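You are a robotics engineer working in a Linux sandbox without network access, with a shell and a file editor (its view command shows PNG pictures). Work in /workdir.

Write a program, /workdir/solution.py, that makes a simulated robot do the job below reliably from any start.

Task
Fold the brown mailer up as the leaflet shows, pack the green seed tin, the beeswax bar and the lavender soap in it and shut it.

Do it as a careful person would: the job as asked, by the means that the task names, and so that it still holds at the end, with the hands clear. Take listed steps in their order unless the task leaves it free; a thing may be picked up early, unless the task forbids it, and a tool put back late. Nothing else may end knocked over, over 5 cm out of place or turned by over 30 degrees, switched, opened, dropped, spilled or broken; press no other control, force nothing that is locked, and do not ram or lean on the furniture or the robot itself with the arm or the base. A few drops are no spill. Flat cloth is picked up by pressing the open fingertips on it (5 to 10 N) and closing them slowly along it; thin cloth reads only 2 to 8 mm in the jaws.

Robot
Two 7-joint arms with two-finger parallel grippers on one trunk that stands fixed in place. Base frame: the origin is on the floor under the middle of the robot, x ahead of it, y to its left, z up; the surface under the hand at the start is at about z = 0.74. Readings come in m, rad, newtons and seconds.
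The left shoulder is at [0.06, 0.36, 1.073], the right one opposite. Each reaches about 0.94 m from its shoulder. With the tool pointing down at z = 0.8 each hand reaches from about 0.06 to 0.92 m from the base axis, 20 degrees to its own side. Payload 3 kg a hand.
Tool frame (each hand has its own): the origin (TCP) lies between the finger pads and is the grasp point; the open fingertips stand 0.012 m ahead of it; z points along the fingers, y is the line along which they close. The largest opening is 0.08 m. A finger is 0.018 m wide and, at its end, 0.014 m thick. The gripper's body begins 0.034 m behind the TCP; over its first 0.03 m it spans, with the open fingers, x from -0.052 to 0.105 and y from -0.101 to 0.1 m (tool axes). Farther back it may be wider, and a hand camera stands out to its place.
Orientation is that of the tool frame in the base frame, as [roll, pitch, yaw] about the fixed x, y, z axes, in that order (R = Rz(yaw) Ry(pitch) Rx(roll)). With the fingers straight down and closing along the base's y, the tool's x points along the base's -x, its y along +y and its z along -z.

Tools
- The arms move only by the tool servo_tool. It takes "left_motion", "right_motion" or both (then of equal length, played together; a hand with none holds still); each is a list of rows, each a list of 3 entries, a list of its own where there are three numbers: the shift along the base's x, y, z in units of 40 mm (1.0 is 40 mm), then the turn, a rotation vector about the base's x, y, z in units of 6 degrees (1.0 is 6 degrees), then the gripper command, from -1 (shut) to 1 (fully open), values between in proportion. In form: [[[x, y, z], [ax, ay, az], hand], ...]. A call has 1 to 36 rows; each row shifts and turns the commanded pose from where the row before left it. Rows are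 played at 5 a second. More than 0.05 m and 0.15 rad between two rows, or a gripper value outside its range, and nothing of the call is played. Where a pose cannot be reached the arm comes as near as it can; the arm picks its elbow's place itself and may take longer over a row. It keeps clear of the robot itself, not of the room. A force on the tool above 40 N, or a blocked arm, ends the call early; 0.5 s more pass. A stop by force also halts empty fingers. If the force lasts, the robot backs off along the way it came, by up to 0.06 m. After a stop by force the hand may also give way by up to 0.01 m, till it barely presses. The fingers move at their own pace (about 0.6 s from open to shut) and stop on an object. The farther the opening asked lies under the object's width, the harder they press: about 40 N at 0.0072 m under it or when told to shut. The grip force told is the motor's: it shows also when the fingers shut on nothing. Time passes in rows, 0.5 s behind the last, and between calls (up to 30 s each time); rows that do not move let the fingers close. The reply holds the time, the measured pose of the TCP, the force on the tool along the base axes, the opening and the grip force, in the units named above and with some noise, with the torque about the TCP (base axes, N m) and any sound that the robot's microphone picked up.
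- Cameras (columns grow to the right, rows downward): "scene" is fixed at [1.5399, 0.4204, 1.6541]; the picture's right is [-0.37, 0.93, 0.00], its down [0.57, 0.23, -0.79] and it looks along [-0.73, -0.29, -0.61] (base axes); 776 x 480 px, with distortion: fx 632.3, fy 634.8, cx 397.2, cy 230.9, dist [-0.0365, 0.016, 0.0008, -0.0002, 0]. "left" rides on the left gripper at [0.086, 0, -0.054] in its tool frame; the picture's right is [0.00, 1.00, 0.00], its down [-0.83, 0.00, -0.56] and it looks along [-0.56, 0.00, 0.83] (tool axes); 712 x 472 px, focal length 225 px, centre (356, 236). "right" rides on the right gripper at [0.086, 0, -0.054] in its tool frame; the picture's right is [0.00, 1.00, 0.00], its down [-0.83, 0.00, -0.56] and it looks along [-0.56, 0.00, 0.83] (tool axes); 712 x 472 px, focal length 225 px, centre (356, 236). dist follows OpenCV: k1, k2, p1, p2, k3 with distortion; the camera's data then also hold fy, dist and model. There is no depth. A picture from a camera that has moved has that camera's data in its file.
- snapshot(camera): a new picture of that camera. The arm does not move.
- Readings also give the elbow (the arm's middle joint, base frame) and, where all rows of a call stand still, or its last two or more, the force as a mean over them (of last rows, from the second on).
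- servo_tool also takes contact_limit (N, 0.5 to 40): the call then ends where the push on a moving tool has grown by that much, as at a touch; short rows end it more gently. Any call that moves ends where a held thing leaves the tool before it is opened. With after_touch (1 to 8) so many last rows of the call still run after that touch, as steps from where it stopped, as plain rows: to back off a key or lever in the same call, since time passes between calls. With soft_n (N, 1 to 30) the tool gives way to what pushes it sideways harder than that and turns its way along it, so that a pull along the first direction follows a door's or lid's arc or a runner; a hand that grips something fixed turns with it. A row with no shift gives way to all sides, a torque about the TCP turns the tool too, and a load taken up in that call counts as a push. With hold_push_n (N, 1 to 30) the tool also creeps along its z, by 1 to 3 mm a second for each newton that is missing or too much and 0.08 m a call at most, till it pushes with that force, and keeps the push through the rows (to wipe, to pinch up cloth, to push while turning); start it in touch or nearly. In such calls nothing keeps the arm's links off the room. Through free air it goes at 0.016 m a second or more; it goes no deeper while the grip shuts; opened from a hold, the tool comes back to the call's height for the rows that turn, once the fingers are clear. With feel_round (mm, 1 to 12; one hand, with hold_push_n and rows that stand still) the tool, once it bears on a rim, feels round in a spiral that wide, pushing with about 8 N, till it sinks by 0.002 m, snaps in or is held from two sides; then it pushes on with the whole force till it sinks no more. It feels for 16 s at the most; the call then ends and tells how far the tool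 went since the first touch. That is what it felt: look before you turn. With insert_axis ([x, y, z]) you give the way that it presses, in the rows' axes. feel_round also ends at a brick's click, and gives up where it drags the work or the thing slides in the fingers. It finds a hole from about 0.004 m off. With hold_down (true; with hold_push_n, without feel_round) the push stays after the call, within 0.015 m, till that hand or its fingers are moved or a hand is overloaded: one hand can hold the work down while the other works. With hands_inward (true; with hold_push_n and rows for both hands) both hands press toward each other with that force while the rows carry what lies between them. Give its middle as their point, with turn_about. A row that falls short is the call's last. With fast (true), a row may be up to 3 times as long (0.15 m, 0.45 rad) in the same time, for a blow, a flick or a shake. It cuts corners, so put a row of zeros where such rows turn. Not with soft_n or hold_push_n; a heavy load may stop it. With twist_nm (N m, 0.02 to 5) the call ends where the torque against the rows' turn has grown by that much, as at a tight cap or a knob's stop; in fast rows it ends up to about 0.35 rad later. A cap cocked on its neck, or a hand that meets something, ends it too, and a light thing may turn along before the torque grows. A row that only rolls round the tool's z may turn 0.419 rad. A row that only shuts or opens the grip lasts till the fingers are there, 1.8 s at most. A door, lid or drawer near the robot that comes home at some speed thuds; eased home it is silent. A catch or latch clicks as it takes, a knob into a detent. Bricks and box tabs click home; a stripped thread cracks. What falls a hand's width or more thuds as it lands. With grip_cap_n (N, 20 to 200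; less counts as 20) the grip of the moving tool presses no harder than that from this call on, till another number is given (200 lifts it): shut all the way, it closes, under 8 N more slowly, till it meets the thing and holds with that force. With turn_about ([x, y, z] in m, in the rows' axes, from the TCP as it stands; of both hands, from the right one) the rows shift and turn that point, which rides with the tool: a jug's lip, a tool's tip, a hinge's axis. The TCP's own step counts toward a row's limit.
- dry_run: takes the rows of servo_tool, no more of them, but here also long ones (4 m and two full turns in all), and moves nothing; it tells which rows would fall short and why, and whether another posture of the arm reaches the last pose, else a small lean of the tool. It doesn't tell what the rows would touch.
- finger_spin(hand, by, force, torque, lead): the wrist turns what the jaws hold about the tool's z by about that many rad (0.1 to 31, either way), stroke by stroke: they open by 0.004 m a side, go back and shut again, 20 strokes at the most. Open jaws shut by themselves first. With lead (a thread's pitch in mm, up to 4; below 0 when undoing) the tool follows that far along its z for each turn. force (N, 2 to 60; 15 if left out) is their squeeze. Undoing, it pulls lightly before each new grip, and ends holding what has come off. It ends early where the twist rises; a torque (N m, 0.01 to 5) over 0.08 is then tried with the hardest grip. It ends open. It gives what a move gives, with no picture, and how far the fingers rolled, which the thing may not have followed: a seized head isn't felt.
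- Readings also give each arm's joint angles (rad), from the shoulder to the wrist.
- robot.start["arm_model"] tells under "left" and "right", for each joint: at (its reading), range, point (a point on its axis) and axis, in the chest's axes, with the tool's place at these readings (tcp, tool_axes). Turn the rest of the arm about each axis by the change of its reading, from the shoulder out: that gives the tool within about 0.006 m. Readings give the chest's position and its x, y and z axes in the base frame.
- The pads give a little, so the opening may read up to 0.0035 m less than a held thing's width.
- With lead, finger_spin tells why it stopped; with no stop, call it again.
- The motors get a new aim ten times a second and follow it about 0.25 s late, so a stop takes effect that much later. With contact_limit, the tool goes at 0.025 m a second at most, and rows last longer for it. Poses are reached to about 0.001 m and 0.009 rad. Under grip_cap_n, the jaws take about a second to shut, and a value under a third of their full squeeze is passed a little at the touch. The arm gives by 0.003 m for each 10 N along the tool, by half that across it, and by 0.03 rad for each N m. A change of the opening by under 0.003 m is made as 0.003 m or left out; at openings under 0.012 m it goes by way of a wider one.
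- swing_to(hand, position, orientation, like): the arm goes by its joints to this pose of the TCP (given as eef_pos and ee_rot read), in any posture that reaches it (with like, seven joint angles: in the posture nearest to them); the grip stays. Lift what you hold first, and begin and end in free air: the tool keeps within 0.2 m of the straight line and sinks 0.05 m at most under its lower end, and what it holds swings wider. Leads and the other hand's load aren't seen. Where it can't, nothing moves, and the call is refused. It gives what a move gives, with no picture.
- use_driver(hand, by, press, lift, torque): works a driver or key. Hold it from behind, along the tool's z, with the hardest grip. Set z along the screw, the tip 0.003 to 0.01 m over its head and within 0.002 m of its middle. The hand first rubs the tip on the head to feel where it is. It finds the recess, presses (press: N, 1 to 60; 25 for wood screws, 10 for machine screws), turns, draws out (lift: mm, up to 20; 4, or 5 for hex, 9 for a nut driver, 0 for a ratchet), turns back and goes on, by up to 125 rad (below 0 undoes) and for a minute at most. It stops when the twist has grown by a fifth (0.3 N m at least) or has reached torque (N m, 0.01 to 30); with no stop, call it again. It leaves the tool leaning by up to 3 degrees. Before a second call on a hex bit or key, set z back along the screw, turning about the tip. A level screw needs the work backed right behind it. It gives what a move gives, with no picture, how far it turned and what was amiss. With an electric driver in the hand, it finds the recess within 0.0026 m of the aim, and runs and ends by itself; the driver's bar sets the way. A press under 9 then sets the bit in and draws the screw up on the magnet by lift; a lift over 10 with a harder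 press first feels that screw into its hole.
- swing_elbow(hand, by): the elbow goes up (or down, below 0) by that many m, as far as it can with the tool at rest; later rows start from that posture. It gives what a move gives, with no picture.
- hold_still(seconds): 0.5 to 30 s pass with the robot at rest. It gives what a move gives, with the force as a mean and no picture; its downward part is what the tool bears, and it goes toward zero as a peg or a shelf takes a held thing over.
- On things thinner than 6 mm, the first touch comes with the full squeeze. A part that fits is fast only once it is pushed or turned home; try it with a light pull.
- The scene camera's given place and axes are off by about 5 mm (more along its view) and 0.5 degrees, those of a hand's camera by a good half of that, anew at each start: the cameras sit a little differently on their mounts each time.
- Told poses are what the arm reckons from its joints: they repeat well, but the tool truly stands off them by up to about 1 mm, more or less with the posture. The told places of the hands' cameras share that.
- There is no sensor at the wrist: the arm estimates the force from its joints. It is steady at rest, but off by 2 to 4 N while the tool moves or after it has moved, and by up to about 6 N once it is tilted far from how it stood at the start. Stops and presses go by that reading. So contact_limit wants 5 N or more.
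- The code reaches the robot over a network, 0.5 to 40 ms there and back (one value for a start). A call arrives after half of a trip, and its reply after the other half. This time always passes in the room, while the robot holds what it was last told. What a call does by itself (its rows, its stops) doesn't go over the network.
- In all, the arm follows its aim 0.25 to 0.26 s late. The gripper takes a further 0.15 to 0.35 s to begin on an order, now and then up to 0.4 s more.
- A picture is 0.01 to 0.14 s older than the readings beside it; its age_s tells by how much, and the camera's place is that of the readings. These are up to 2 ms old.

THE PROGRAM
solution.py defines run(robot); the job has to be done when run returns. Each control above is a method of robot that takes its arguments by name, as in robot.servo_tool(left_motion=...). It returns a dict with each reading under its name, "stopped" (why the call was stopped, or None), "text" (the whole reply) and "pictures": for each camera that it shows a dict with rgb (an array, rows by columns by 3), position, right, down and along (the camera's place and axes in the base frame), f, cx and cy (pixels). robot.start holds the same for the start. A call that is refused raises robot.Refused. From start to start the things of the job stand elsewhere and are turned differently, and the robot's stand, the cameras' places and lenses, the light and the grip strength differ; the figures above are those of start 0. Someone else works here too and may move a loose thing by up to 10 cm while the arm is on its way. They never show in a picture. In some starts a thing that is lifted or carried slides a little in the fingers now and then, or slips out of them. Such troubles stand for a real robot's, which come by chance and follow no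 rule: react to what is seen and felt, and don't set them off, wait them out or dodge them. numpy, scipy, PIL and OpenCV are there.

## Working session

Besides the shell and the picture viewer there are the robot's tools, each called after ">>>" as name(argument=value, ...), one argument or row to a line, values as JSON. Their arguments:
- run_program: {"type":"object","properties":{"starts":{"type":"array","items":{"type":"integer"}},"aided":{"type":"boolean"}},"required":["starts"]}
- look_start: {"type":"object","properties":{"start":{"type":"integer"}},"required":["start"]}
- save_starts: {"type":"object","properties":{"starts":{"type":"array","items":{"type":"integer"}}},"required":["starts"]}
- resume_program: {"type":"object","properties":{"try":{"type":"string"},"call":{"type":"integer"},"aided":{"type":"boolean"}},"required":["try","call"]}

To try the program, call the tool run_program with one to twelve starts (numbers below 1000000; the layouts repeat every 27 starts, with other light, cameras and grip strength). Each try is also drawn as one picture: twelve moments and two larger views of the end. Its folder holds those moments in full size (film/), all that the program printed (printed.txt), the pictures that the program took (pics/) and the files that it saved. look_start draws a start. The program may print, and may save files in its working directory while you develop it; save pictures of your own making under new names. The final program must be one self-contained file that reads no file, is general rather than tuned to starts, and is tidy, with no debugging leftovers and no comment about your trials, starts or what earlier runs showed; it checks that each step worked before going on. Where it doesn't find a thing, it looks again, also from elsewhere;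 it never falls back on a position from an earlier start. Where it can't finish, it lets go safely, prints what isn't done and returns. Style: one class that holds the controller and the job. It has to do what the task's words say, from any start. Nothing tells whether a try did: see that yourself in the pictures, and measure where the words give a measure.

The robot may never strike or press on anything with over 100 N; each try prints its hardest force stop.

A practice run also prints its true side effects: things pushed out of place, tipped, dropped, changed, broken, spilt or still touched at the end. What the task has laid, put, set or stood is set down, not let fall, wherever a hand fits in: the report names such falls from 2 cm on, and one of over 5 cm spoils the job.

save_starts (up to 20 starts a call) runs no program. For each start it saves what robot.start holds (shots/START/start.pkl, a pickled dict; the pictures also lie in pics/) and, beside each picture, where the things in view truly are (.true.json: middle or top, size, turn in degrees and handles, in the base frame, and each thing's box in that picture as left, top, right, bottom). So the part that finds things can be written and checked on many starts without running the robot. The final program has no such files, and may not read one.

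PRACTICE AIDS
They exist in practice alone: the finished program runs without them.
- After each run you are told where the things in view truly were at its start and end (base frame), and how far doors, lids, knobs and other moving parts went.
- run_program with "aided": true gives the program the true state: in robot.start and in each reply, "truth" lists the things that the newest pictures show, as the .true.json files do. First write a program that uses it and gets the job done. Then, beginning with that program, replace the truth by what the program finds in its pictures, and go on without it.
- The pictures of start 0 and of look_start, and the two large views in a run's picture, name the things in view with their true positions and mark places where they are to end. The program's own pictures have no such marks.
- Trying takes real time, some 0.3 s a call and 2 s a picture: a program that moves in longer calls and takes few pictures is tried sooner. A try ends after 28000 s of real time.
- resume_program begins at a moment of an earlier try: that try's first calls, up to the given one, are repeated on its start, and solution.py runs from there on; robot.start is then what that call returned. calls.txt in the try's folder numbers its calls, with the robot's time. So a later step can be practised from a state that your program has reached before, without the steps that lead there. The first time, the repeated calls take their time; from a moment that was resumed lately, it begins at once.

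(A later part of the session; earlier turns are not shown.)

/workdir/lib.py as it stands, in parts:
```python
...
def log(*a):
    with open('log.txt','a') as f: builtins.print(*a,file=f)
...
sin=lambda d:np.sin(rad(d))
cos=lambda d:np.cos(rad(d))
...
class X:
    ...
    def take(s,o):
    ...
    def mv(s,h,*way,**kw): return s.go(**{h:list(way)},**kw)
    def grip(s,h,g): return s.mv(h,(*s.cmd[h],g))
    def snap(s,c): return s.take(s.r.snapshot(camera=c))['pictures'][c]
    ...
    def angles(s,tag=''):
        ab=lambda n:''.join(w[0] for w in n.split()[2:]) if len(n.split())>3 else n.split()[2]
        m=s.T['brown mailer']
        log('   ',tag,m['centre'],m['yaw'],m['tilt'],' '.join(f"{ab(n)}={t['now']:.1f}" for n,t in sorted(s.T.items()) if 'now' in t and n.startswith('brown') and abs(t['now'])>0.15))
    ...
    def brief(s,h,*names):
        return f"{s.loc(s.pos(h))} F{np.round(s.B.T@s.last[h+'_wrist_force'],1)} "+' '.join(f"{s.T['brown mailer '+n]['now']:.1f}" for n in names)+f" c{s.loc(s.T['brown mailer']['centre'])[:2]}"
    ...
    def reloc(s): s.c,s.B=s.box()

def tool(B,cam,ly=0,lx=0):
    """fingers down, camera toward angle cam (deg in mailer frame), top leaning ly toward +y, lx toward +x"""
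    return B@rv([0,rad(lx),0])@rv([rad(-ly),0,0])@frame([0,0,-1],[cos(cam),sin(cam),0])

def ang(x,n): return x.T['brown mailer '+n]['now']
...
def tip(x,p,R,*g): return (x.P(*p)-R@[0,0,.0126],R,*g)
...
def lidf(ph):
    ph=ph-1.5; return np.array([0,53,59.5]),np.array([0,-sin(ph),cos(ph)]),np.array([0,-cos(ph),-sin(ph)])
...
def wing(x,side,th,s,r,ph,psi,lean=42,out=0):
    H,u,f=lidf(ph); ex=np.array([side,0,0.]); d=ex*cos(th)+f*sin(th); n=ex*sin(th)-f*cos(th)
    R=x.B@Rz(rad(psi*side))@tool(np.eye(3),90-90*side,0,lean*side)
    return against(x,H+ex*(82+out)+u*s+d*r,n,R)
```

```bash
cd /workdir && cat solution.py && cat card.py && cat last.sh
```

```text
import sys,os
sys.path.insert(0,'/workdir')
from lib import *
def letgo(x,h,g=-.3,d=.06):
    x.grip(h,g); p,R=x.cmd[h]; x.mv(h,(p-R[:,2]*.025,R),step=.004); x.mv(h,(p-R[:,2]*d+[0,0,.02],R),step=.015)
def roll(x,h,side):
    R=tool(x.B,-90,-45); p=tip(x,(side*90,-20,42),R)[0]
    x.mv(h,(p-R[:,2]*.06+[0,0,.03],R,-.2)); x.mv(h,(p-R[:,2]*.03+[0,0,.01],R),(p,R),step=.012); x.grip(h,-1); x.angles('roll')
@guarded
def run(robot):
    x=X(robot); x.snap('scene'); x.reloc(); x.g['right']=-1
    x.mv('right',tip(x,(190,-20,130),tool(x.B,-90)))
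    letgo(x,'left'); x.reloc(); B=x.B
    for side,w,h,S in((1,'right','left','right'),(-1,'left','right','left')):
        N=(S+' lid wing','lid','tuck flap','back wall')
        roll(x,h,-side)
        if side<0: letgo(x,w,-.2)
        x.reloc(); ph=ang(x,'lid')
        V=lambda *a,**k:wing(x,side,*a,**k)
        a=V(-25,48,38,ph,0,out=45)
        x.mv(w,(*tip(x,(side*200,-20,140),a[1]),-1),a); x.mv(w,V(-25,48,38,ph,0),step=.012); log('behind',x.brief(w,*N))
        W=((10,48,38,ph+4,0),(30,45,37,ph+10,-5),(55,40,35,ph+12,-20),(90,34,33,-10,-45),(120,30,32,-20,-62),(140,30,32,-27,-72),(150,30,32,-31,-78),(160,30,32,-35,-80))
        for a in W:
            x.mv(w,V(*a),step=.008); log(a[0],x.brief(w,*N),x.T['brown mailer']['yaw'])
        x.take(robot.hold_still(seconds=10)); x.snap('scene'); x.angles('held')
        x.mv(w,V(*W[5]),V(*W[4]),V(90,34,33,-20,-45),V(75,34,38,-20,-45),step=.01); p,R=x.cmd[w]; x.mv(w,(p+x.B@[side*.06,-.06,.03],R)); x.angles('free')
    ph=ang(x,'lid'); w='left'; N=('tuck flap','lid','back wall')
    def T(ph,ta,d=30):
        H,u,f=lidf(ph); om=ph-1.5+ta
        return tip(x,H+u*99.6+d*np.array([0,-sin(om),cos(om)])+[-40,0,0],tool(x.B,180,-om))
    a=T(ph,0,80); x.mv(w,(*tip(x,(-170,20,230),a[1]),0),a); x.mv(w,T(ph,0),step=.012); x.grip(w,-1); log('tuck',x.brief(w,*N))
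    for a in((-28,25),(-30,50),(-30,75),(-30,90),(-30,100)):
        x.mv(w,T(*a),step=.008,turn=.08); log(a,x.brief(w,*N))
    x.take(robot.hold_still(seconds=8)); x.snap('scene')
    x.mv(w,T(-28,80),T(-26,60),step=.008,turn=.08); x.grip(w,-.3); x.mv(w,T(-26,60,80),step=.006); x.angles('free'); x.snap('scene')
"""dev model: mailer panels (mm, mailer frame) and hand distance field"""
import numpy as np, cv2
from scipy.spatial.transform import Rotation as Rot
def rv(v): return Rot.from_rotvec(v).as_matrix()
def sym(h): return h+[(-a,b) for a,b in h[::-1]]
def symy(h): return h+[(a,-b) for a,b in h[::-1]]
EAR=[(90,2.7),(133,2.7),(137,6.7),(137,39.3),(112,53.4),(90,55)]
PAN={'base':(None,None,None,sym([(93.3,-51.5),(93.3,51.5)])),
 'fw':('base',(0,-51.5),(0,-1),sym([(90,-51.5),(90,-108.7)])),
 'bw':('base',(0,51.5),(0,1),sym([(90,51.5),(90,109.5)])),
 'lid':('bw',(0,109.5),(0,1),sym([(82,109.5),(82,209.1)])),
 'tuck':('lid',(0,209.1),(0,1),sym([(81,209.1),(81,235),(74,252),(58,260)]))}
for s,n in((1,'R'),(-1,'L')):
    m=lambda P:[(s*a,b) for a,b in P]
    PAN['fe'+n]=('fw',(90*s,0),(s,0),m([(a,-51.5-b) for a,b in EAR]))
    PAN['be'+n]=('bw',(90*s,0),(s,0),m([(a,51.5+b) for a,b in EAR]))
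    PAN['ow'+n]=('base',(93.3*s,0),(s,0),m(symy([(93.3,52.7),(151.3,52.7)])))
    PAN['top'+n]=('ow'+n,(151.3*s,0),(s,0),m(symy([(151.3,48.5),(158.2,48.5)])))
    PAN['iw'+n]=('top'+n,(158.2*s,0),(s,0),m(symy([(158.2,48.5),(214.6,45.6),(214.6,10.5),(217.6,10.5)])))
    PAN['wing'+n]=('lid',(82*s,0),(s,0),m([(82,112.5),(90,114),(98,117),(106,123),(114,131),(123,143),(130.5,155),(130.5,187),(82,202)]))
def poses(A):
    T={}
    for n,(par,h,d,_) in PAN.items():
        if par is None: T[n]=(np.eye(3),np.zeros(3)); continue
        Q=rv(np.cross([*d,0],[0,0,1])*np.radians(A.get(n,0))); h=np.array([*h,1.5]); R,t=T[par]
        T[n]=(R@Q,t+R@(h-Q@h))
    return T
def sample(P,st=5):
    P=np.array(P,float); o=[a+(b-a)*t for a,b in zip(P,np.roll(P,-1,0)) for t in np.linspace(0,1,int(np.linalg.norm(b-a)/3)+1,endpoint=False)]
    o+=[(a,b) for a in np.arange(P[:,0].min(),P[:,0].max(),st) for b in np.arange(P[:,1].min(),P[:,1].max(),st) if cv2.pointPolygonTest(P.astype('f4'),(float(a),float(b)),False)>0]
    return np.c_[np.array(o),np.full(len(o),1.5)]
PTS={n:sample(p[3]) for n,p in PAN.items()}
def rbox(q,c,h,r):
    d=np.abs(q-c)-(np.array(h)-r); return np.linalg.norm(np.maximum(d,0),axis=-1)+np.minimum(d.max(-1),0)-r
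def sdf(q,gap=0):
    a=q.copy(); a[:,1]=np.abs(a[:,1])-gap/2; th=np.clip(12+(-6-a[:,2])*.5,12,26); u=a.copy(); u[:,1]-=th/2
    fin=np.maximum(rbox(u*[1,0,1],(0,0,-11),(9.8,99,23.6),2),np.abs(u[:,1])-th/2)
    t=np.clip(((q-[32,0,-100])@[58,0,25])/3989,0,1)[:,None]
    return {'fin':fin,'body':np.minimum(rbox(q,(0,0,-72),(21,101,38),6),rbox(q,(0,0,-105),(31,40,15),10)),'block':rbox(q,(-41,0,-60),(11,17,20),2),
      'cam':np.minimum(rbox(q,(95,0,-67),(20,16,20),12),np.linalg.norm(q-[32,0,-100]-t*[58,0,25],axis=1)-8),'wrist':rbox(q,(0,0,-180),(46,46,80),40)}
HP=np.array([(x,y,-37) for x in(-28,28) for y in(-98,98)]+[(x,y,-107) for x in(-28,28) for y in(-98,98)]+[(-52,y,z) for y in(-17,17) for z in(-40,-80)]+[(95+20*np.cos(a),y,-67+20*np.sin(a)) for a in np.arange(0,6.2,.78) for y in(-15,15)])
def gaps(p,R,A,gap=0,skip=(),lim=6):
    """list of (mm, hand part, panel) under lim"""
    o=[]
    for n,(Q,t) in poses(A).items():
        for k,d in sdf((PTS[n]@Q.T+t-p)@R,gap).items():
            if d.min()-1.5<lim and (k,n) not in skip: o.append((round(d.min()-1.5),k,n))
    z=(HP@R.T+p)[:,2].min()
    if z<lim: o.append((round(z),'hand','table'))
    return ' '.join(f'{k}/{n}:{d}' for d,k,n in sorted(o))
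def tool(cam,ly=0,lx=0):
    c,s=np.cos(np.radians(cam)),np.sin(np.radians(cam))
    return rv(np.radians([-ly,lx,0]))@np.array([[c,s,0],[s,-c,0],[0,0,-1.]])
#!/bin/bash
d=$(ls -d /workdir/runs/* | sort -V | tail -1); echo $d; cat $d/log.txt | cut -c1-${1:-200}
```

```bash
cd /workdir && cat exp_all.py && echo ------- && cat exp_side2.py && echo ------ && cat runs/051_start14/log.txt
```

```text
import sys,os
sys.path.insert(0,'/workdir')
from lib import *
def walls(robot,x):
    P=x.P; x.snap('scene'); x.reloc(); B=x.B
    x.g['left']=x.g['right']=-1
    N=('back wall','lid','front wall','left front ear','left back ear')
    v=lambda s,th,r,l=42:wall(x,s,th,r,tool(B,90*s,l*s),0,8,l)
    x.cmd['left']=v(1,150,47)
    x.off('right',(0,-.008,.02)); x.angles('off')
    H=tool(B,-90,-22)
    x.go(right=[tip(x,(-10,-55,70),H),tip(x,(0,-100,75),H),v(-1,40,80),v(-1,40,60)],step=.012); x.angles('out')
    for th,l in((148,34),(152,30),(156,28),(160,26)):
        x.go(left=[v(1,th,47,l)],step=.004,turn=.05); log(th,x.brief('left',*N))
    x.take(robot.hold_still(seconds=12)); x.angles('held')
    x.go(left=[v(1,148,47,34),v(1,134,47)],step=.006); x.angles('eased')
    for th,l in((70,42),(90,42),(110,42),(125,42),(135,42),(143,40),(149,37),(154,35)):
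        x.go(right=[v(-1,th,47,l)],step=.006); log(th,x.brief('left',*N),x.brief('right'))
    x.take(robot.hold_still(seconds=12)); x.snap('scene'); x.angles('held')
    back=[(t,47) for t in(130,110,90,70)]+[(40,60)]
    x.go(left=[v(1,*a) for a in back],right=[v(-1,*a) for a in back],step=.01); x.angles('released')
    x.go(left=[v(1,12,220),v(1,40,300)],right=[v(-1,60,90)]); x.reloc(); B=x.B
    R=tool(B,0,-4)
    x.go(right=[(*tip(x,(0,-62,100),R),0),tip(x,(0,-54,36),R)],left=[([.5,.35,1.0],tool(B,90))]); x.grip('right',-1); x.angles('grip')
    p,R=x.cmd['right']; c=np.array([.60,.04,.74]); up=np.array([0,0,.03])
    W=[(c+Rz(rad(a))@(p-x.c)+up,Rz(rad(a))@R) for a in np.linspace(0,-90,4)]
    t,R2=W[-1]
    x.go(right=[(p+up,R)]+W+[(t-up,R2)],step=.015); x.grip('right',0); x.go(right=[(t+[0,0,.05],R2),(t+[0,-.2,.12],R2)]); x.snap('scene'); x.angles('free')

def ears(robot,x):
    P=x.P; x.snap('scene'); x.reloc(); B=x.B
    for side,w,h in((1,'right','left'),(-1,'left','right')):
        S='right' if side>0 else 'left'; N=('back wall','lid','front wall',S+' back ear',S+' front ear',S+' lid wing')
        out=90-90*side
        H=tool(B,180-out,-3,-side*30)
        R0=tool(B,-90+side*20,-2,25*side)
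        x.go(**{h:[(*tip(x,(-side*95,-57,100),H),-.3)],w:[(*tip(x,(side*175,30,100),R0),-1)]})
        x.mv(h,tip(x,(-side*58,-54,38),H),step=.015); x.grip(h,-1); x.angles('grip'); x.reloc()
        E=lambda th,r,z,cam,ly,lx,wa:ear(x,side,1,th,r,z,tool(B,-90+side*cam,ly,lx*side),wa)
        x.mv(w,tip(x,(side*160,60,30),R0),tip(x,(side*158,81,16),R0),tip(x,(side*135,81,15),R0),step=.012); log('behind',x.brief(w,*N))
        W=[(15,43,14,20,0,25,85),(30,41,14,15,2,25,88),(45,40,14,5,0,25,88),(60,39,14,0,-8,25,88),(75,38,15,0,-13,23,88),(90,36,16,0,-14,20,88),(120,33,18,0,-14,10,83),(140,31,21,0,-14,5,76),(155,31,23,0,-12,2,70),(165,31,25,0,-10,0,66)]
        for a in W:
            x.mv(w,E(*a),step=.008); a[0]%45 or log(a[0],x.brief(w,*N))
        x.take(robot.hold_still(seconds=10)); x.angles('held')
        x.mv(w,E(*W[7]),E(*W[6]),E(*W[5]),step=.008); log('back',x.brief(w,*N))
        F=lambda th,r,z,ly,lx:ear(x,side,-1,th,r,z,tool(B,-90,ly,lx*side),87)
        W=[(-28,38,24,-3,18),(0,36,24,-3,18),(30,35,24,-3,20),(60,34,24,-3,22),(90,34,24,-3,22),(120,33,24,0,16),(140,33,26,0,12),(155,33,28,2,10),(165,33,29,3,8)]
        p,R=F(*W[0]); x.mv(w,tip(x,(side*120,8,25),tool(B,-90,-14,20*side)),tip(x,(side*135,-20,75),R),(p+[0,0,.05],R),(p,R),step=.015); x.angles('free')
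        for a in W[1:]:
            x.mv(w,F(*a),step=.008); a[0]%45 or log(a[0],x.brief(w,*N))
        x.take(robot.hold_still(seconds=10)); x.angles('held')
        x.mv(w,F(*W[6]),F(*W[5]),F(*W[4]),step=.008); log('back',x.brief(w,*N))
        R=x.cmd[w][1]
        x.mv(w,tip(x,(side*120,-22,30),R),tip(x,(side*135,-30,100),R),step=.012); x.angles('free'); x.snap('scene')
        if side>0: x.grip(h,-.3); x.mv(h,tip(x,(-side*95,-57,100),H),step=.015); x.angles('let go'); x.reloc(); B=x.B

def sides(robot,x):
    P=x.P; x.snap('scene'); x.reloc(); B=x.B; x.g['left']=-1
    for side,w,h in((-1,'left','right'),(1,'right','left')):
        S='right' if side>0 else 'left'; N=(S+' outer wall',S+' wall top',S+' inner wall','back wall','front wall',S+' back ear',S+' front ear')
        out=90-90*side
        if side>0:
            H=tool(B,180-out,-3,-side*30)
            x.go(**{h:[(*tip(x,(-side*95,-57,100),H),-.3)],w:[(*tip(x,(side*175,-22,110),tool(B,-90)),-1)]})
            x.mv(h,tip(x,(-side*58,-54,38),H),step=.015); x.grip(h,-1); x.angles('grip')
            p,R=x.cmd[h]; x.mv(h,(p+[0,.03,0],R),step=.01); x.snap('scene'); x.reloc(); B=x.B
        if side<0:
            R=tool(B,-90,8); a=tip(x,(side*86,42,42),R,-.3)
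            x.mv(w,(a[0]+[0,0,.05],R,-.3),step=.015); x.grip(w,-.3); x.mv(w,a,step=.01); x.mv(w,(a[0],R,-1),grip_cap_n=20); log('ear',x.brief(w,*N),x.last[w+'_finger_gap'])
            o=P(0,51.5,1.5)
            for t in(10,20,25,28):
                Q=B@rv([rad(t),0,0])@B.T; x.mv(w,(o+Q@(a[0]-o),Q@R),step=.005); log(t,x.brief(w,*N))
            x.take(robot.hold_still(seconds=8)); x.mv(w,(*x.cmd[w],-.4),grip_cap_n=200); log('open',x.brief(w,*N))
            p,R=x.cmd[w]; x.mv(w,(p-R[:,2]*.04,R),step=.012); x.grip(w,-1); x.angles('righted')
        G=x.cmd[h]; F=lambda *a,**k:flap(x,side,*a,**k)
        a=F(0,0,56.4,25,10,10,-22,out=15)
        x.go(**{w:[(a[0]+[0,0,.07],a[1],-1)]}); x.go(**{w:[a],h:[tilt(x,side,10,G)]},step=.012,turn=.04); x.angles('tilted'); x.snap('scene')
        x.mv(w,F(0,0,56.4,25,10,10,-22),step=.005); log('at',x.brief(w,*N))
        for al,be,t in((10,2,7),(20,8,3),(30,15,0),(42,24,0)):
            x.go(**{w:[F(al,be,56.4,25,11,t,-22)],h:[tilt(x,side,t,G)]},step=.007,turn=.02)
        W=((52,33,22,-18),(62,42,18,-12),(75,52,12,-6),(88,65,6,0),(92,80,3,0))
        for al,be,lam,y in W:
            x.mv(w,F(al,be,44,lam,y=y),step=.008)
        x.take(robot.hold_still(seconds=5)); x.snap('scene')
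        x.mv(w,F(75,62,44,10),F(60,52,44,12),F(45,45,44,12),F(45,45,44,12,out=25),step=.012); x.angles('released')
        x.mv(w,F(45,45,44,12,out=25,g=54),step=.012); x.grip(w,x.g[w])
        for al,be in((50,50),(62,55),(78,65),(88,78)):
            x.mv(w,F(al,be,46,12,g=54),step=.008)
        for u,z,g,lam in((103,50,54,12),(96.5,48,54,12),(96.5,38,52,6),(96.5,30,42,0),(96.5,24,32,0),(96.5,18,32,0),(96.5,15,32,0),(96.5,12,32,0),(96.5,10,26,0),(96.5,10,20,0),(96.5,10,15,0)):
            g0=(x.g[w]+1)*40
            x.mv(w,straddle(x,side,u,z,g,lam,g0),step=.004)
            if g<g0-1: x.grip(w,g/40-1)
            log(u,z,g,x.brief(w,*N),x.last[w+'_finger_gap'],x.last[w+'_grip_force'])
        x.snap('scene'); x.snap(w)
        x.mv(w,straddle(x,side,95.5,10,10,0,15),step=.004); x.mv(w,(*x.cmd[w],-1),grip_cap_n=20); x.take(robot.hold_still(seconds=2)); log('pinch',x.brief(w,*N),x.last[w+'_finger_gap'],x.last[w+'_grip_force'])
        x.mv(w,(*x.cmd[w],-.3),grip_cap_n=200); log('open',x.brief(w,*N)); p,R=x.cmd[w]; x.mv(w,(p+[0,0,.07],R),step=.012); x.angles('free'); x.snap('scene'); x.snap(w)
        if ang(x,S+' outer wall')<80: return
        if side<0: x.grip(h,-.3); x.mv(h,tip(x,(-side*95,-57,100),x.cmd[h][1]),step=.015); x.angles('let go'); x.reloc(); B=x.B

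@guarded
def run(robot):
    x=X(robot); walls(robot,x); log('EARS',x.n); ears(robot,x); log('SIDES',x.n); sides(robot,x)
-------
import sys,os
sys.path.insert(0,'/workdir')
from lib import *
def seat(x,w,side,L):
    R=tool(x.B,-90); x.mv(w,(*tip(x,(side*88,0,85),R),-1)); x.grip(w,-1); x.mv(w,tip(x,(side*88,0,65),R),step=.01)
    for z in(60,57,54,51,48):
        o=x.mv(w,tip(x,(side*88,0,z),R),step=.002,ok=True); L(z); log('    ',[k for k in o if 'left' not in k and 'right' not in k],[l for l in o['text'].split('\n') if not l.startswith(('left','right','chest','clock','truth'))][:3]) if z==48 else 0
    x.mv(w,tip(x,(side*88,0,90),R),step=.01); L('up')
@guarded
def run(robot):
    x=X(robot); x.snap('scene'); x.reloc(); B=x.B; side=-1; w='left'; S='left'; h='right'
    names=lambda S:(S+' outer wall',S+' wall top',S+' inner wall','back wall','front wall')
    L=lambda t:log(t,x.brief(w,*names(S)),x.last[w+'_finger_gap'],x.last[w+'_grip_force'])
    seat(x,w,side,L)
    x.grip(h,-.3); p,R=x.cmd[h]; x.mv(h,(p-R[:,2]*.03,R),step=.004); x.mv(h,tip(x,(95,-57,100),R),step=.015); x.angles('let go'); x.reloc(); B=x.B
    side,w,h,S=1,'right','left','right'
    H=tool(B,180,-3,-30)
    x.go(**{h:[(*tip(x,(-90,-57,100),H),-.3)],w:[(*tip(x,(175,-22,110),tool(B,-90)),-1)]})
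    x.mv(h,tip(x,(-54,-54,38),H),step=.015); x.grip(h,-1); x.angles('grip')
    p,R=x.cmd[h]; x.mv(h,(p+[0,.02,0],R),step=.01); x.snap('scene'); x.reloc(); B=x.B
    G=x.cmd[h]; F=lambda *a,**k:flap(x,side,*a,**k)
    a=F(0,0,56.4,25,10,10,-22,out=15)
    x.go(**{w:[(a[0]+[0,0,.07],a[1],-1)]}); x.go(**{w:[a],h:[tilt(x,side,10,G)]},step=.012,turn=.04); x.angles('tilted')
    x.mv(w,F(0,0,56.4,25,10,10,-22),step=.005)
    for al,be,t in((10,2,7),(20,8,3),(30,15,0),(42,24,0)):
        x.go(**{w:[F(al,be,56.4,25,11,t,-22)],h:[tilt(x,side,t,G)]},step=.007,turn=.02)
    x.mv(w,*[F(al,be,44,lam,y=y) for al,be,lam,y in((52,33,22,-18),(62,42,18,-12),(75,52,12,-6),(88,65,6,0),(92,80,3,0))],step=.008); L('over')
    x.take(robot.hold_still(seconds=5))
    x.mv(w,F(75,62,44,10),F(60,52,44,12),F(45,45,44,12),F(45,45,44,12,out=25),step=.012); x.angles('released')
    x.mv(w,F(45,45,44,12,out=25,g=54),step=.012); x.grip(w,x.g[w])
    x.mv(w,*[F(al,be,46,12,g=54) for al,be in((50,50),(62,55),(78,65),(88,78))],step=.008)
    for u,z,g,lam in((103,50,54,12),(96.5,48,54,12),(96.5,38,52,6),(96.5,30,42,0),(96.5,24,32,0),(96,21,22,0),(96,21,15,0)):
        g0=(x.g[w]+1)*40
        x.mv(w,straddle(x,side,u,z,g,lam,g0),step=.004)
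        if g<g0-1: x.grip(w,g/40-1); L(g)
    x.mv(w,straddle(x,side,95.5,21,10,0,15),step=.004); x.mv(w,(*x.cmd[w],-1),grip_cap_n=20); L('pinch')
    for z in(16,13,10,7):
        x.mv(w,straddle(x,side,95.5,z,10,0,0),step=.002); L(z)
    x.mv(w,(*x.cmd[w],-.4),grip_cap_n=200); L('open'); x.sync(w); p,R=x.cmd[w]; x.mv(w,(p+[0,0,.07],R),step=.012); x.angles('free')
    seat(x,w,side,L); x.snap('scene')
------
    roll [0.605, 0.063, 0.742] -89.0 0 bw=89.4 fw=89.2 lbe=89.4 lfe=89.4 liw=86.2 low=89.6 lwt=94.2 lid=-16.9 rbe=89.4 rfe=89.4 riw=85.3 rlw=-0.9 row=89.5 rwt=94.0
behind [121.4  98.8 113.3] F[ 1.2 -0.6 -1.3] 1.0 -15.8 -0.3 89.7 c[0. 0.]
10 [135.1  74.2 112.6] F[-2.   1.3 -1.3] 4.9 -10.6 -0.3 90.4 c[-0. -1.] -89.0
30 [133.7  56.  112.9] F[4.  2.2 0.4] 15.4 -4.2 -0.3 91.3 c[-1. -1.] -89.0
55 [124.5  37.5 107.8] F[2.  1.  3.1] 45.2 -2.7 -0.3 91.3 c[-1. -1.] -89.0
90 [105.5  26.4 104.6] F[ 2.2  0.8 -0.1] 87.0 -6.9 -0.3 91.1 c[-1.  0.] -88.0
120 [ 87.6  30.5 102.1] F[ 0.3  2.  -2.1] 120.2 -13.2 -0.3 90.2 c[-1.  1.] -88.0
  CLEARANCE 16 4 (7, 7, 1)
140 [ 75.6  38.3 101.2] F[ 0.1  0.1 -0.7] 143.6 -16.6 -0.3 89.6 c[-1.  1.] -88.0
150 [70.2 43.2 99.4] F[ 0.3 -1.5  0.5] 155.8 -19.3 -0.3 89.1 c[0. 2.] -87.0
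160 [64.4 49.1 98.2] F[ 1.4 -1.2 -0.2] 167.0 -20.4 -0.3 88.8 c[-1.  2.] -87.0
    held [0.607, 0.064, 0.742] -87.0 0 bw=88.8 fw=89.5 lbe=89.4 lfe=90.0 liw=86.4 low=90.4 lwt=94.0 lid=-20.4 rbe=89.4 rfe=89.4 riw=85.3 rlw=167.0 row=89.5 rwt=94.0 tf=-0.3
  CLEARANCE 21 5 (7, 7, 1)
    free [0.605, 0.063, 0.742] -88.0 0 bw=89.3 fw=89.5 lbe=89.4 lfe=89.5 liw=86.4 low=89.7 lwt=94.1 lid=-17.2 rbe=89.4 rfe=89.4 riw=85.3 rlw=167.0 row=89.5 rwt=94.0 tf=-0.3
  CLEARANCE 23 -13 (6, 4, 6)
ABORT
```

```bash
cd /workdir && cat arm.py && ls runs | tail -40 && ls runs/051_start14 runs/051_start14/pics && cat ov.py
```

```text
"""dev model: Panda FK/IK, sphere clouds, card panels"""
import numpy as np
from scipy.spatial.transform import Rotation as Rot
DH=[(0,0,0),(0,0,-np.pi/2),(0,.316,np.pi/2),(.0825,0,np.pi/2),(-.0825,.384,-np.pi/2),(0,0,np.pi/2),(.088,0,np.pi/2)]
SG={'left':np.array([-1,1,-1,-1,-1,-1,-1.]),'right':np.array([1,1,1,-1,1,-1,1.])}
OF=np.array([0,0,0,0,0,np.pi,0.])
SH={'left':np.array([.06,.36,1.073]),'right':np.array([.06,-.36,1.073])}
LO=np.array([-2.862,-1.728,-2.862,.105,-2.862,-.576,-3.648]);HI=np.array([2.862,1.728,2.862,3.037,2.862,3.124,2.077])
HOME=np.array([.2,-.1,.1,2.3,0,.9,.3])
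def fk(h,r):
    q=SG[h]*r+OF; T=np.eye(4); T[:3,3]=SH[h]; out=[]
    for (a,d,al),t in zip(DH,q):
        c,s,ca,sa=np.cos(t),np.sin(t),np.cos(al),np.sin(al)
        T=T@np.array([[c,-s,0,a],[s*ca,c*ca,-sa,-sa*d],[s*sa,c*sa,ca,ca*d],[0,0,0,1]]); out.append(T)
    out.append(T@np.array([[-1,0,0,0],[0,-1,0,0],[0,0,1,.207],[0,0,0,1.]])); return out
def ik(h,p,R,r=None,it=40,pull=.05):
    r=HOME.copy() if r is None else np.array(r,float)
    for i in range(it):
        F=fk(h,r); e=np.r_[p-F[7][:3,3],.2*Rot.from_matrix(R@F[7][:3,:3].T).as_rotvec()]
        if i>2 and np.linalg.norm(e)<2e-4: break
        J=np.array([np.r_[np.cross(T[:3,2],F[7][:3,3]-T[:3,3]),.2*T[:3,2]]*s for T,s in zip(F,SG[h])]).T
        Ji=J.T@np.linalg.inv(J@J.T+1e-4*np.eye(6)); e*=min(1,.08/np.linalg.norm(e))
        r=np.clip(r+Ji@e+((np.eye(7)-Ji@J)@(HOME-r)*pull*[1,1,1,1,1,1,0] if i<3 else 0),LO,HI)
    F=fk(h,r); return r,np.linalg.norm(np.r_[p-F[7][:3,3],.2*Rot.from_matrix(R@F[7][:3,:3].T).as_rotvec()])
def cap(a,b,r,n): return [(*(np.array(a)+(np.array(b)-np.array(a))*t),r) for t in np.linspace(0,1,n)]
LINK={1:cap((0,0,-.06),(0,0,.06),.065,3),2:cap((0,0,-.22),(0,0,-.05),.062,4),3:cap((0,0,-.06),(0,0,.06),.062,3),
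      4:cap((0,0,-.31),(0,0,-.21),.06,3)+cap((0,.07,-.2),(0,.085,-.05),.035,4)+[(0,.075,0,.052)],5:cap((0,0,-.01),(0,0,.015),.05,2)+[(.045,.02,0,.052)],6:cap((0,0,-.045),(0,0,.07),.045,4)}
def hand(gap=0):
    o=[]
    for y in np.linspace(-.085,.085,9):
        for z in(-.05,-.07,-.09,-.108): 
            for x in(-.016,.016): o.append((x,y,z,.016))
    for y in(-.009,.009):
        for z in(-.048,-.072): o.append((-.044,y,z,.008))
    o+=[(.095,0,-.067,.021),(.06,0,-.085,.012),(.04,0,-.095,.012)]
    for s in(-1,1):
        for z,r in((.005,.008),(-.008,.0095),(-.022,.012)): o.append((0,s*(gap/2+r*.9),z,r))
    return o
def cloud(h,r,gap=0):
    F=fk(h,r); o=[]
    for i,S in list(LINK.items())+[(7,hand(gap))]:
        S=np.array(S)
        if h=='left' and i in(4,5): S=S*([1,-1,1,1] if i==4 else [1,1,-1,1])
        o.append(np.c_[S[:,:3]@F[i][:3,:3].T+F[i][:3,3],S[:,3],np.full(len(S),i)])
    return np.vstack(o)
def clear(A,B):
    d=np.linalg.norm(A[:,None,:3]-B[None,:,:3],axis=2)-A[:,None,3]-B[None,:,3]
    i,j=np.unravel_index(d.argmin(),d.shape); return d[i,j],int(A[i,4]),int(B[j,4])
if __name__=='__main__':
    import json,glob
    np.set_printoptions(precision=3,suppress=True,linewidth=200)
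    for f in sorted(glob.glob('runs/*/joints.txt')):
        r={}
        for n,l in enumerate(open(f)):
            v=json.loads(l); o=[]
            for h,(p,e,j) in(('left',v[:3]),('right',v[3:])):
                F=fk(h,np.array(j)); R=Rot.from_euler('xyz',e).as_matrix()
                r[h],err=ik(h,np.array(p),R,r.get(h,j))
                o+=[np.round(np.linalg.norm(F[7][:3,3]-p),4),np.round(Rot.from_matrix(R@F[7][:3,:3].T).magnitude(),3),np.round(np.abs(r[h]-j).max(),2)]
            if n%6==0 or 'start18' in f or n>38 or '020' in f: print(f[5:8],n,*o,clear(cloud('left',np.array(v[2])),cloud('right',np.array(v[5]))))
012_start0
013_start0
014_start0
015_start0
016_start10
017_start0
018_start18
019_start14
020_start14
021_start18
022_start4
023_start4
024_start4
025_start14
026_start14
027_start14
028_start14
029_start14
030_start14
031_start14
032_start14
033_start14
034_start14
035_start14
036_start14
037_start14
038_start14
039_start14
040_start14
041_start14
042_start14
043_start14
044_start14
045_start14
046_start14
047_start14
048_start14
049_start14
050_start14
051_start14
runs/051_start14:
calls.txt
film
film.png
joints.txt
log.txt
pics
printed.txt
solution.py

runs/051_start14/pics:
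352_scene.json
352_scene.png
372_scene.json
372_scene.png
import json,sys,glob,numpy as np,arm,cv2
f=sys.argv[1]; J=json.load(open(f+'/pics/000_scene.json')); W=cv2.imread(f+'/pics/000_scene.png').shape
im=cv2.imread(sorted(glob.glob(f+'/film/*'))[-1]); k=2; im=cv2.resize(im,None,fx=k,fy=k); s=im.shape[1]/W[1]; print(W,im.shape,J)
v=json.loads(open(f+'/joints.txt').readlines()[-1])
for h,j in(('left',v[2]),('right',v[5])):
    for c in arm.cloud(h,np.array(j)):
        d=c[:3]-J['position']; z=d@J['along']
        cv2.circle(im,(int(s*(J['f']*(d@J['right'])/z+J['cx'])),int(s*(J['f']*(d@J['down'])/z+J['cy']))),int(s*J['f']*c[3]/z),[(0,0,255),(0,200,0),(255,0,0)][int(c[4])%3],1)
cv2.imwrite('pics/o.png',im[:650,400:1200])
```

```bash
cd /workdir && cp solution.py exp_wings.py
cat > solution.py <<'E'
import sys,os
sys.path.insert(0,'/workdir')
from lib import *
def letgo(x,h,g=-.3,d=.06):
    x.grip(h,g); p,R=x.cmd[h]; x.mv(h,(p-R[:,2]*.025,R),step=.004); x.mv(h,(p-R[:,2]*d+[0,0,.02],R),step=.015)
def roll(x,h,side):
    R=tool(x.B,-90,-45); p=tip(x,(side*90,-22,42),R)[0]
    x.mv(h,(p-R[:,2]*.06+[0,0,.03],R,-.2)); x.mv(h,(p-R[:,2]*.03+[0,0,.01],R),(p,R),step=.012); x.grip(h,-1); x.angles('roll')
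@guarded
def run(robot):
    x=X(robot); x.snap('scene'); x.reloc(); x.g['right']=-1
    letgo(x,'left',-.2); x.mv('left',tip(x,(-220,-40,150),tool(x.B,-90))); x.snap('scene'); x.reloc(); B=x.B
    for side,w,h,S in((-1,'left','right','left'),):
        N=(S+' lid wing','lid','tuck flap','back wall')
        roll(x,h,-side)
        x.reloc(); ph=ang(x,'lid')
        V=lambda *a,**k:wing(x,side,*a,**k)
        a=V(-25,48,38,ph,0,out=45)
        x.mv(w,(*tip(x,(side*200,-20,140),a[1]),-1),a); x.mv(w,V(-25,48,38,ph,0),step=.012); log('behind',x.brief(w,*N))
        W=((10,48,38,ph+4,0),(30,45,37,ph+10,-5),(55,40,35,ph+12,-20),(90,34,33,-10,-45),(120,30,32,-20,-62),(140,30,32,-27,-72),(150,30,32,-31,-78))
        for a in W:
            x.mv(w,V(*a),step=.008); log(a[0],x.brief(w,*N),x.T['brown mailer']['yaw'])
        x.take(robot.hold_still(seconds=10)); x.snap('scene'); x.angles('held')
        x.mv(w,V(*W[5]),V(*W[4]),V(90,34,33,-20,-45),V(75,34,38,-20,-45),step=.01); p,R=x.cmd[w]; x.mv(w,(p+x.B@[side*.06,-.06,.03],R)); x.snap('scene'); x.angles('free')
    ph=ang(x,'lid'); w='left'; N=('tuck flap','lid','back wall')
    def T(ph,ta,d=30):
        H,u,f=lidf(ph); om=ph-1.5+ta
        return tip(x,H+u*99.6+d*np.array([0,-sin(om),cos(om)])+[-40,0,0],tool(x.B,180,-om))
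    a=T(ph,0,80); x.mv(w,(*tip(x,(-170,20,230),a[1]),0),a); x.mv(w,T(ph,0),step=.012); x.grip(w,-1); log('tuck',x.brief(w,*N))
    for a in((-28,25),(-30,50),(-30,75),(-30,90),(-30,100)):
        x.mv(w,T(*a),step=.008,turn=.08); log(a,x.brief(w,*N))
    x.take(robot.hold_still(seconds=8)); x.snap('scene')
    x.mv(w,T(-28,80),T(-26,60),step=.008,turn=.08); x.grip(w,-.3); x.mv(w,T(-26,60,80),step=.006); x.snap('scene'); x.angles('free'); x.snap('left')
E
```

```text
(no output)
```

>>> resume_program(
  try="051_start14",
  call=318,
  aided=true,
)

```text
start 14: the program crashed; ended at 566 s after 11 calls; force stops 0; side effects: swap box right side is still touched; swap box right inner is still touched; picture: runs/052_start14/film.png
truly, at the start (base frame, m): brown mailer middle [0.621, -0.043, 0.742], turned 172.0 degrees; green seed tin middle [0.871, 0.072, 0.748], turned 52.0 degrees; brown mailer inside top [0.621, -0.047, 0.743], turned 172.0 degrees; beeswax bar middle [0.893, -0.077, 0.748], turned 81.0 degrees; lavender soap middle [0.347, -0.061, 0.749], turned -107.0 degrees; mailer leaflet middle [0.632, -0.403, 0.873], turned 174.0 degrees; brown mailer front wall middle [0.633, 0.037, 0.742], turned to 0.0 degrees (shut 90.0, open 0.0); brown mailer right front ear middle [0.522, 0.052, 0.742], turned to -0.0 degrees (shut 90.0, open 0.0); brown mailer tuck flap middle [0.587, -0.275, 0.742], turned to -0.0 degrees (shut 90.0, open 0.0); brown mailer right lid wing middle [0.496, -0.186, 0.742], turned to 0.0 degrees (shut 90.0, open 0.0); brown mailer left front ear middle [0.744, 0.019, 0.742], turned to -0.0 degrees (shut 90.0, open 0.0); brown mailer lid middle [0.598, -0.201, 0.742], turned to 0.0 degrees (shut 90.0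, open 0.0); brown mailer right back ear middle [0.499, -0.105, 0.741], turned to 0.0 degrees (shut 90.0, open 0.0); brown mailer back wall middle [0.61, -0.123, 0.741], turned to 0.0 degrees (shut 90.0, open 0.0); brown mailer left lid wing middle [0.7, -0.216, 0.742], turned to 0.0 degrees (shut 90.0, open 0.0); brown mailer right outer wall middle [0.5, -0.025, 0.742], turned to -0.0 degrees (shut 90.0, open 0.0)
truly, at the end (base frame, m): brown mailer middle [0.601, 0.065, 0.742], turned -88.0 degrees; green seed tin middle [0.879, 0.083, 0.748], turned 35.0 degrees; beeswax bar middle [0.893, -0.077, 0.748], turned 81.0 degrees; lavender soap middle [0.346, -0.061, 0.749], turned -107.0 degrees; brown mailer right front ear middle [0.576, -0.027, 0.769], turned to 89.4 degrees (shut 90.0, open 0.0); brown mailer right wall top middle [0.605, -0.025, 0.799], turned to 94.6 degrees (shut 90.0, open 0.0); brown mailer right outer wall middle [0.605, -0.029, 0.771], turned to 89.6 degrees (shut 90.0, open 0.0); brown mailer left lid wing middle [0.664, 0.17, 0.848], turned to 0.2 degrees (shut 90.0, open 0.0); brown mailer front wall middle [0.549, 0.063, 0.77], turned to 89.4 degrees (shut 90.0, open 0.0); brown mailer right lid wing middle [0.651, -0.012, 0.854], turned to 99.8 degrees (shut 90.0, open 0.0); brown mailer left wall top middle [0.598, 0.155, 0.799], turned to 92.9 degrees (shut 90.0, open 0.0); brown mailer back wall middle [0.653, 0.067, 0.771], turned to 89.5 degrees (shut 90.0, open 0.0); brown mailer lid middle [0.668, 0.067, 0.847], turned to -16.3 degrees (shut 90.0, open 0.0); brown mailer left outer wall middle [0.598, 0.158, 0.771], turned to 89.5 degrees (shut 90.0, open 0.0); brown mailer tuck flap middle [0.689, 0.068, 0.919], turned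 to -0.3 degrees (shut 90.0, open 0.0); brass wing nut middle [1.035, 0.072, 0.764], turned 180.0 degrees
truly, parts that move: brown mailer front wall turns from 90 (shut) to 0 (open) degrees: 0 at the start, 0 to 89.5 on the way, 89.4 at the end; brown mailer right front ear turns from 90 (shut) to 0 (open) degrees: -0 at the start, -0 to 89.5 on the way, 89.4 at the end; brown mailer tuck flap turns from 90 (shut) to 0 (open) degrees: -0 at the start, -0.3 to -0 on the way, -0.3 at the end; brown mailer right lid wing turns from 90 (shut) to 0 (open) degrees: 0 at the start, -0.9 to 167 on the way, 99.8 at the end; brown mailer left front ear turns from 90 (shut) to 0 (open) degrees: -0 at the start, -0 to -0 on the way, -0 at the end; brown mailer lid turns from 90 (shut) to 0 (open) degrees: 0 at the start, -20.4 to 0 on the way, -16.3 at the end; brown mailer right back ear turns from 90 (shut) to 0 (open) degrees: 0 at the start, 0 to 0 on the way, 0 at the end; brown mailer back wall turns from 90 (shut) to 0 (open) degrees: 0 at the start, 0 to 91.3 on the way, 89.5 at the end
Traceback (most recent call last):
  File "/workdir/lib.py", line 19, in run
    try: f(robot)
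         ~^^^^^^^
  File "solution.py", line 19, in run
    x.mv(w,(*tip(x,(side*200,-20,140),a[1]),-1),a); x.mv(w,V(-25,48,38,ph,0),step=.012); log('behind',x.brief(w,*N))
                                                                                                      ~~~~~~~^^^^^^
  File "/workdir/lib.py", line 102, in brief
    return f"{s.loc(s.pos(h))} F{np.round(s.B.T@s.last[h+'_wrist_force'],1)} "+' '.join(f"{s.T['brown mailer '+n]['now']:.1f}" for n in names)+f" c{s.loc(s.T['brown mailer']['centre'])[:2]}"
                                                                               ~~~~~~~~^^^^^^^^^^^^^^^^^^^^^^^^^^^^^^^^^^^^^^^^^^^^^^^^^^^^^^^
  File "/workdir/lib.py", line 102, in <genexpr>
    return f"{s.loc(s.pos(h))} F{np.round(s.B.T@s.last[h+'_wrist_force'],1)} "+' '.join(f"{s.T['brown mailer '+n]['now']:.1f}" for n in names)+f" c{s.loc(s.T['brown mailer']['centre'])[:2]}"
                                                                                           ~~~^^^^^^^^^^^^^^^^^^^
KeyError: 'brown mailer tuck flap'
```

```bash
cd /workdir && ./last.sh
```

```text
/workdir/runs/052_start14
    roll [0.601, 0.065, 0.742] -88.0 0 bw=89.4 fw=89.4 lbe=89.4 liw=86.4 low=89.5 lwt=92.9 lid=-16.6 rfe=89.5 riw=85.9 rlw=99.8 row=89.6 rwt=94.6
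```

```bash
cd /workdir && sed -i "s/{s.T\['brown mailer '+n\]\['now'\]:.1f}/{s.T.get('brown mailer '+n,{}).get('now',np.nan):.1f}/" lib.py && grep -n "np.nan" lib.py | cut -c1-80
```

```text
102:        return f"{s.loc(s.pos(h))} F{np.round(s.B.T@s.last[h+'_wrist_force']
```

>>> resume_program(
  try="051_start14",
  call=318,
  aided=true,
)

```text
start 14: the program ran to its end; ended at 616 s after 38 calls; force stops 0; side effects: swap box right side is still touched; swap box right inner is still touched; picture: runs/053_start14/film.png
truly, at the start (base frame, m): brown mailer middle [0.621, -0.043, 0.742], turned 172.0 degrees; green seed tin middle [0.871, 0.072, 0.748], turned 52.0 degrees; brown mailer inside top [0.621, -0.047, 0.743], turned 172.0 degrees; beeswax bar middle [0.893, -0.077, 0.748], turned 81.0 degrees; lavender soap middle [0.347, -0.061, 0.749], turned -107.0 degrees; mailer leaflet middle [0.632, -0.403, 0.873], turned 174.0 degrees; brown mailer front wall middle [0.633, 0.037, 0.742], turned to 0.0 degrees (shut 90.0, open 0.0); brown mailer right front ear middle [0.522, 0.052, 0.742], turned to -0.0 degrees (shut 90.0, open 0.0); brown mailer tuck flap middle [0.587, -0.275, 0.742], turned to -0.0 degrees (shut 90.0, open 0.0); brown mailer right lid wing middle [0.496, -0.186, 0.742], turned to 0.0 degrees (shut 90.0, open 0.0); brown mailer left front ear middle [0.744, 0.019, 0.742], turned to -0.0 degrees (shut 90.0, open 0.0); brown mailer lid middle [0.598, -0.201, 0.742], turned to 0.0 degrees (shut 90.0, open 0.0); brown mailer right back ear middle [0.499, -0.105, 0.741], turned to 0.0 degrees (shut 90.0, open 0.0); brown mailer back wall middle [0.61, -0.123, 0.741], turned to 0.0 degrees (shut 90.0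, open 0.0); brown mailer left lid wing middle [0.7, -0.216, 0.742], turned to 0.0 degrees (shut 90.0, open 0.0); brown mailer right outer wall middle [0.5, -0.025, 0.742], turned to -0.0 degrees (shut 90.0, open 0.0)
truly, at the end (base frame, m): brown mailer middle [0.601, 0.064, 0.742], turned -88.0 degrees; green seed tin middle [0.879, 0.083, 0.748], turned 35.0 degrees; brown mailer inside top [0.605, 0.064, 0.743], turned -88.0 degrees; beeswax bar middle [0.893, -0.077, 0.748], turned 81.0 degrees; brown mailer right front ear middle [0.575, -0.027, 0.769], turned to 89.4 degrees (shut 90.0, open 0.0); brown mailer right wall top middle [0.604, -0.026, 0.799], turned to 94.6 degrees (shut 90.0, open 0.0); brown mailer right inner wall middle [0.604, -0.023, 0.771], turned to 85.9 degrees (shut 90.0, open 0.0); brown mailer right outer wall middle [0.604, -0.029, 0.771], turned to 89.6 degrees (shut 90.0, open 0.0); brown mailer right back ear middle [0.633, -0.025, 0.769], turned to 89.4 degrees (shut 90.0, open 0.0); brown mailer tuck flap middle [0.668, 0.067, 0.915], turned to 52.9 degrees (shut 90.0, open 0.0); brown mailer front wall middle [0.549, 0.062, 0.77], turned to 89.3 degrees (shut 90.0, open 0.0); brown mailer right lid wing middle [0.651, -0.012, 0.854], turned to 99.8 degrees (shut 90.0, open 0.0); brown mailer left lid wing middle [0.645, 0.147, 0.854], turned to 93.4 degrees (shut 90.0, open 0.0); brown mailer back wall middle [0.653, 0.066, 0.771], turned to 89.2 degrees (shut 90.0, open 0.0); brown mailer lid middle [0.668, 0.067, 0.847], turned to -16.7 degrees (shut 90.0, open 0.0); brown mailer left inner wall middle [0.598, 0.151, 0.771], turned to 86.4 degrees (shut 90.0, open 0.0)
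truly, parts that move: brown mailer front wall turns from 90 (shut) to 0 (open) degrees: 0 at the start, 0 to 89.5 on the way, 89.3 at the end; brown mailer right front ear turns from 90 (shut) to 0 (open) degrees: -0 at the start, -0 to 89.4 on the way, 89.4 at the end; brown mailer tuck flap turns from 90 (shut) to 0 (open) degrees: -0 at the start, -0.3 to 99.2 on the way, 52.9 at the end; brown mailer right lid wing turns from 90 (shut) to 0 (open) degrees: 0 at the start, 0 to 99.9 on the way, 99.8 at the end; brown mailer left front ear turns from 90 (shut) to 0 (open) degrees: -0 at the start, -0 to 89.5 on the way, 89.4 at the end; brown mailer lid turns from 90 (shut) to 0 (open) degrees: 0 at the start, -28.3 to 0 on the way, -16.7 at the end; brown mailer right back ear turns from 90 (shut) to 0 (open) degrees: 0 at the start, 0 to 89.4 on the way, 89.4 at the end; brown mailer back wall turns from 90 (shut) to 0 (open) degrees: 0 at the start, 0 to 91.3 on the way, 89.2 at the end
```

```bash
cd /workdir && ./last.sh
```

```text
/workdir/runs/053_start14
    roll [0.6, 0.064, 0.742] -88.0 0 bw=89.4 fw=89.4 lbe=89.4 lfe=89.4 liw=86.4 low=89.5 lwt=92.9 lid=-16.5 rlw=99.8 row=89.6 rwt=94.5 tf=-0.3
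behind [-121.5   97.3  111.3] F[-4.2  1.3  0.8] 0.4 -15.7 -0.3 89.4 c[0. 0.]
10 [-134.3   72.4  111. ] F[-1.3  2.9 -1. ] 4.7 -10.8 -0.3 90.0 c[0. 0.] -88.0
30 [-132.1   53.2  110.1] F[-4.7  2.7  1.7] 17.4 -4.0 -0.3 91.3 c[ 1. -0.] -87.0
55 [-123.    36.2  104.9] F[-5.2  1.5  4.6] 45.5 -2.7 -0.3 91.3 c[ 1. -0.] -88.0
90 [-104.    25.4  101.9] F[-4.7  1.8  0.6] 88.7 -7.5 -0.3 91.1 c[0. 1.] -88.0
120 [-85.8  29.8 100.7] F[-6.  -1.   1.9] 123.0 -12.2 -0.3 90.0 c[0.1 2. ] -88.0
  CLEARANCE 17 4 (7, 7, 1)
140 [-74.3  37.2  99.5] F[-4.1 -1.3 -0.6] 146.8 -15.1 -0.3 89.6 c[1.1 2. ] -89.0
150 [-69.3  42.3  98.1] F[-4.1 -2.8  0.9] 158.6 -17.5 -0.3 89.3 c[0.1 3. ] -89.0
    held [0.602, 0.064, 0.742] -89.0 0 bw=89.1 fw=89.3 lbe=89.4 lfe=89.4 liw=86.4 llw=157.3 low=89.5 lwt=92.9 lid=-17.6 rlw=99.8 row=89.6 rwt=94.5 tf=-0.3
  CLEARANCE 21 5 (7, 7, 1)
    free [0.601, 0.064, 0.742] -88.0 0 bw=89.3 fw=89.3 lbe=89.4 lfe=89.4 liw=86.4 llw=93.5 low=89.5 lwt=92.9 lid=-16.3 rlw=99.8 row=89.6 rwt=94.5 tf=-0.3
tuck [-40.6  95.9 194.5] F[-1.   0.5  1.3] -0.1 -16.9 89.3 c[0. 1.]
(-28, 25) [-40.  104.3 190. ] F[ 0.2 -3.8  3.7] 21.0 -25.2 88.2 c[0. 1.]
(-30, 50) [-40.   90.8 186.1] F[-0.  -0.9  4. ] 47.1 -27.2 87.8 c[0. 1.]
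(-30, 75) [-39.9  75.7 176.2] F[-1.2  1.   5.3] 73.5 -27.8 87.8 c[0. 1.]
(-30, 90) [-40.1  68.4 166.9] F[-4.1 -0.1  5.1] 88.9 -28.0 87.9 c[0. 1.]
  CLEARANCE 31 -1 (7, 7, 2)
(-30, 100) [-40.3  65.4 160.2] F[-2.6  0.4  5.3] 99.0 -28.3 87.8 c[0. 1.]
    free [0.601, 0.064, 0.742] -88.0 0 bw=89.2 fw=89.3 lbe=89.4 lfe=89.4 liw=86.4 llw=93.4 low=89.5 lwt=92.9 lid=-16.7 rlw=99.8 row=89.6 rwt=94.6 tf=52.9
```

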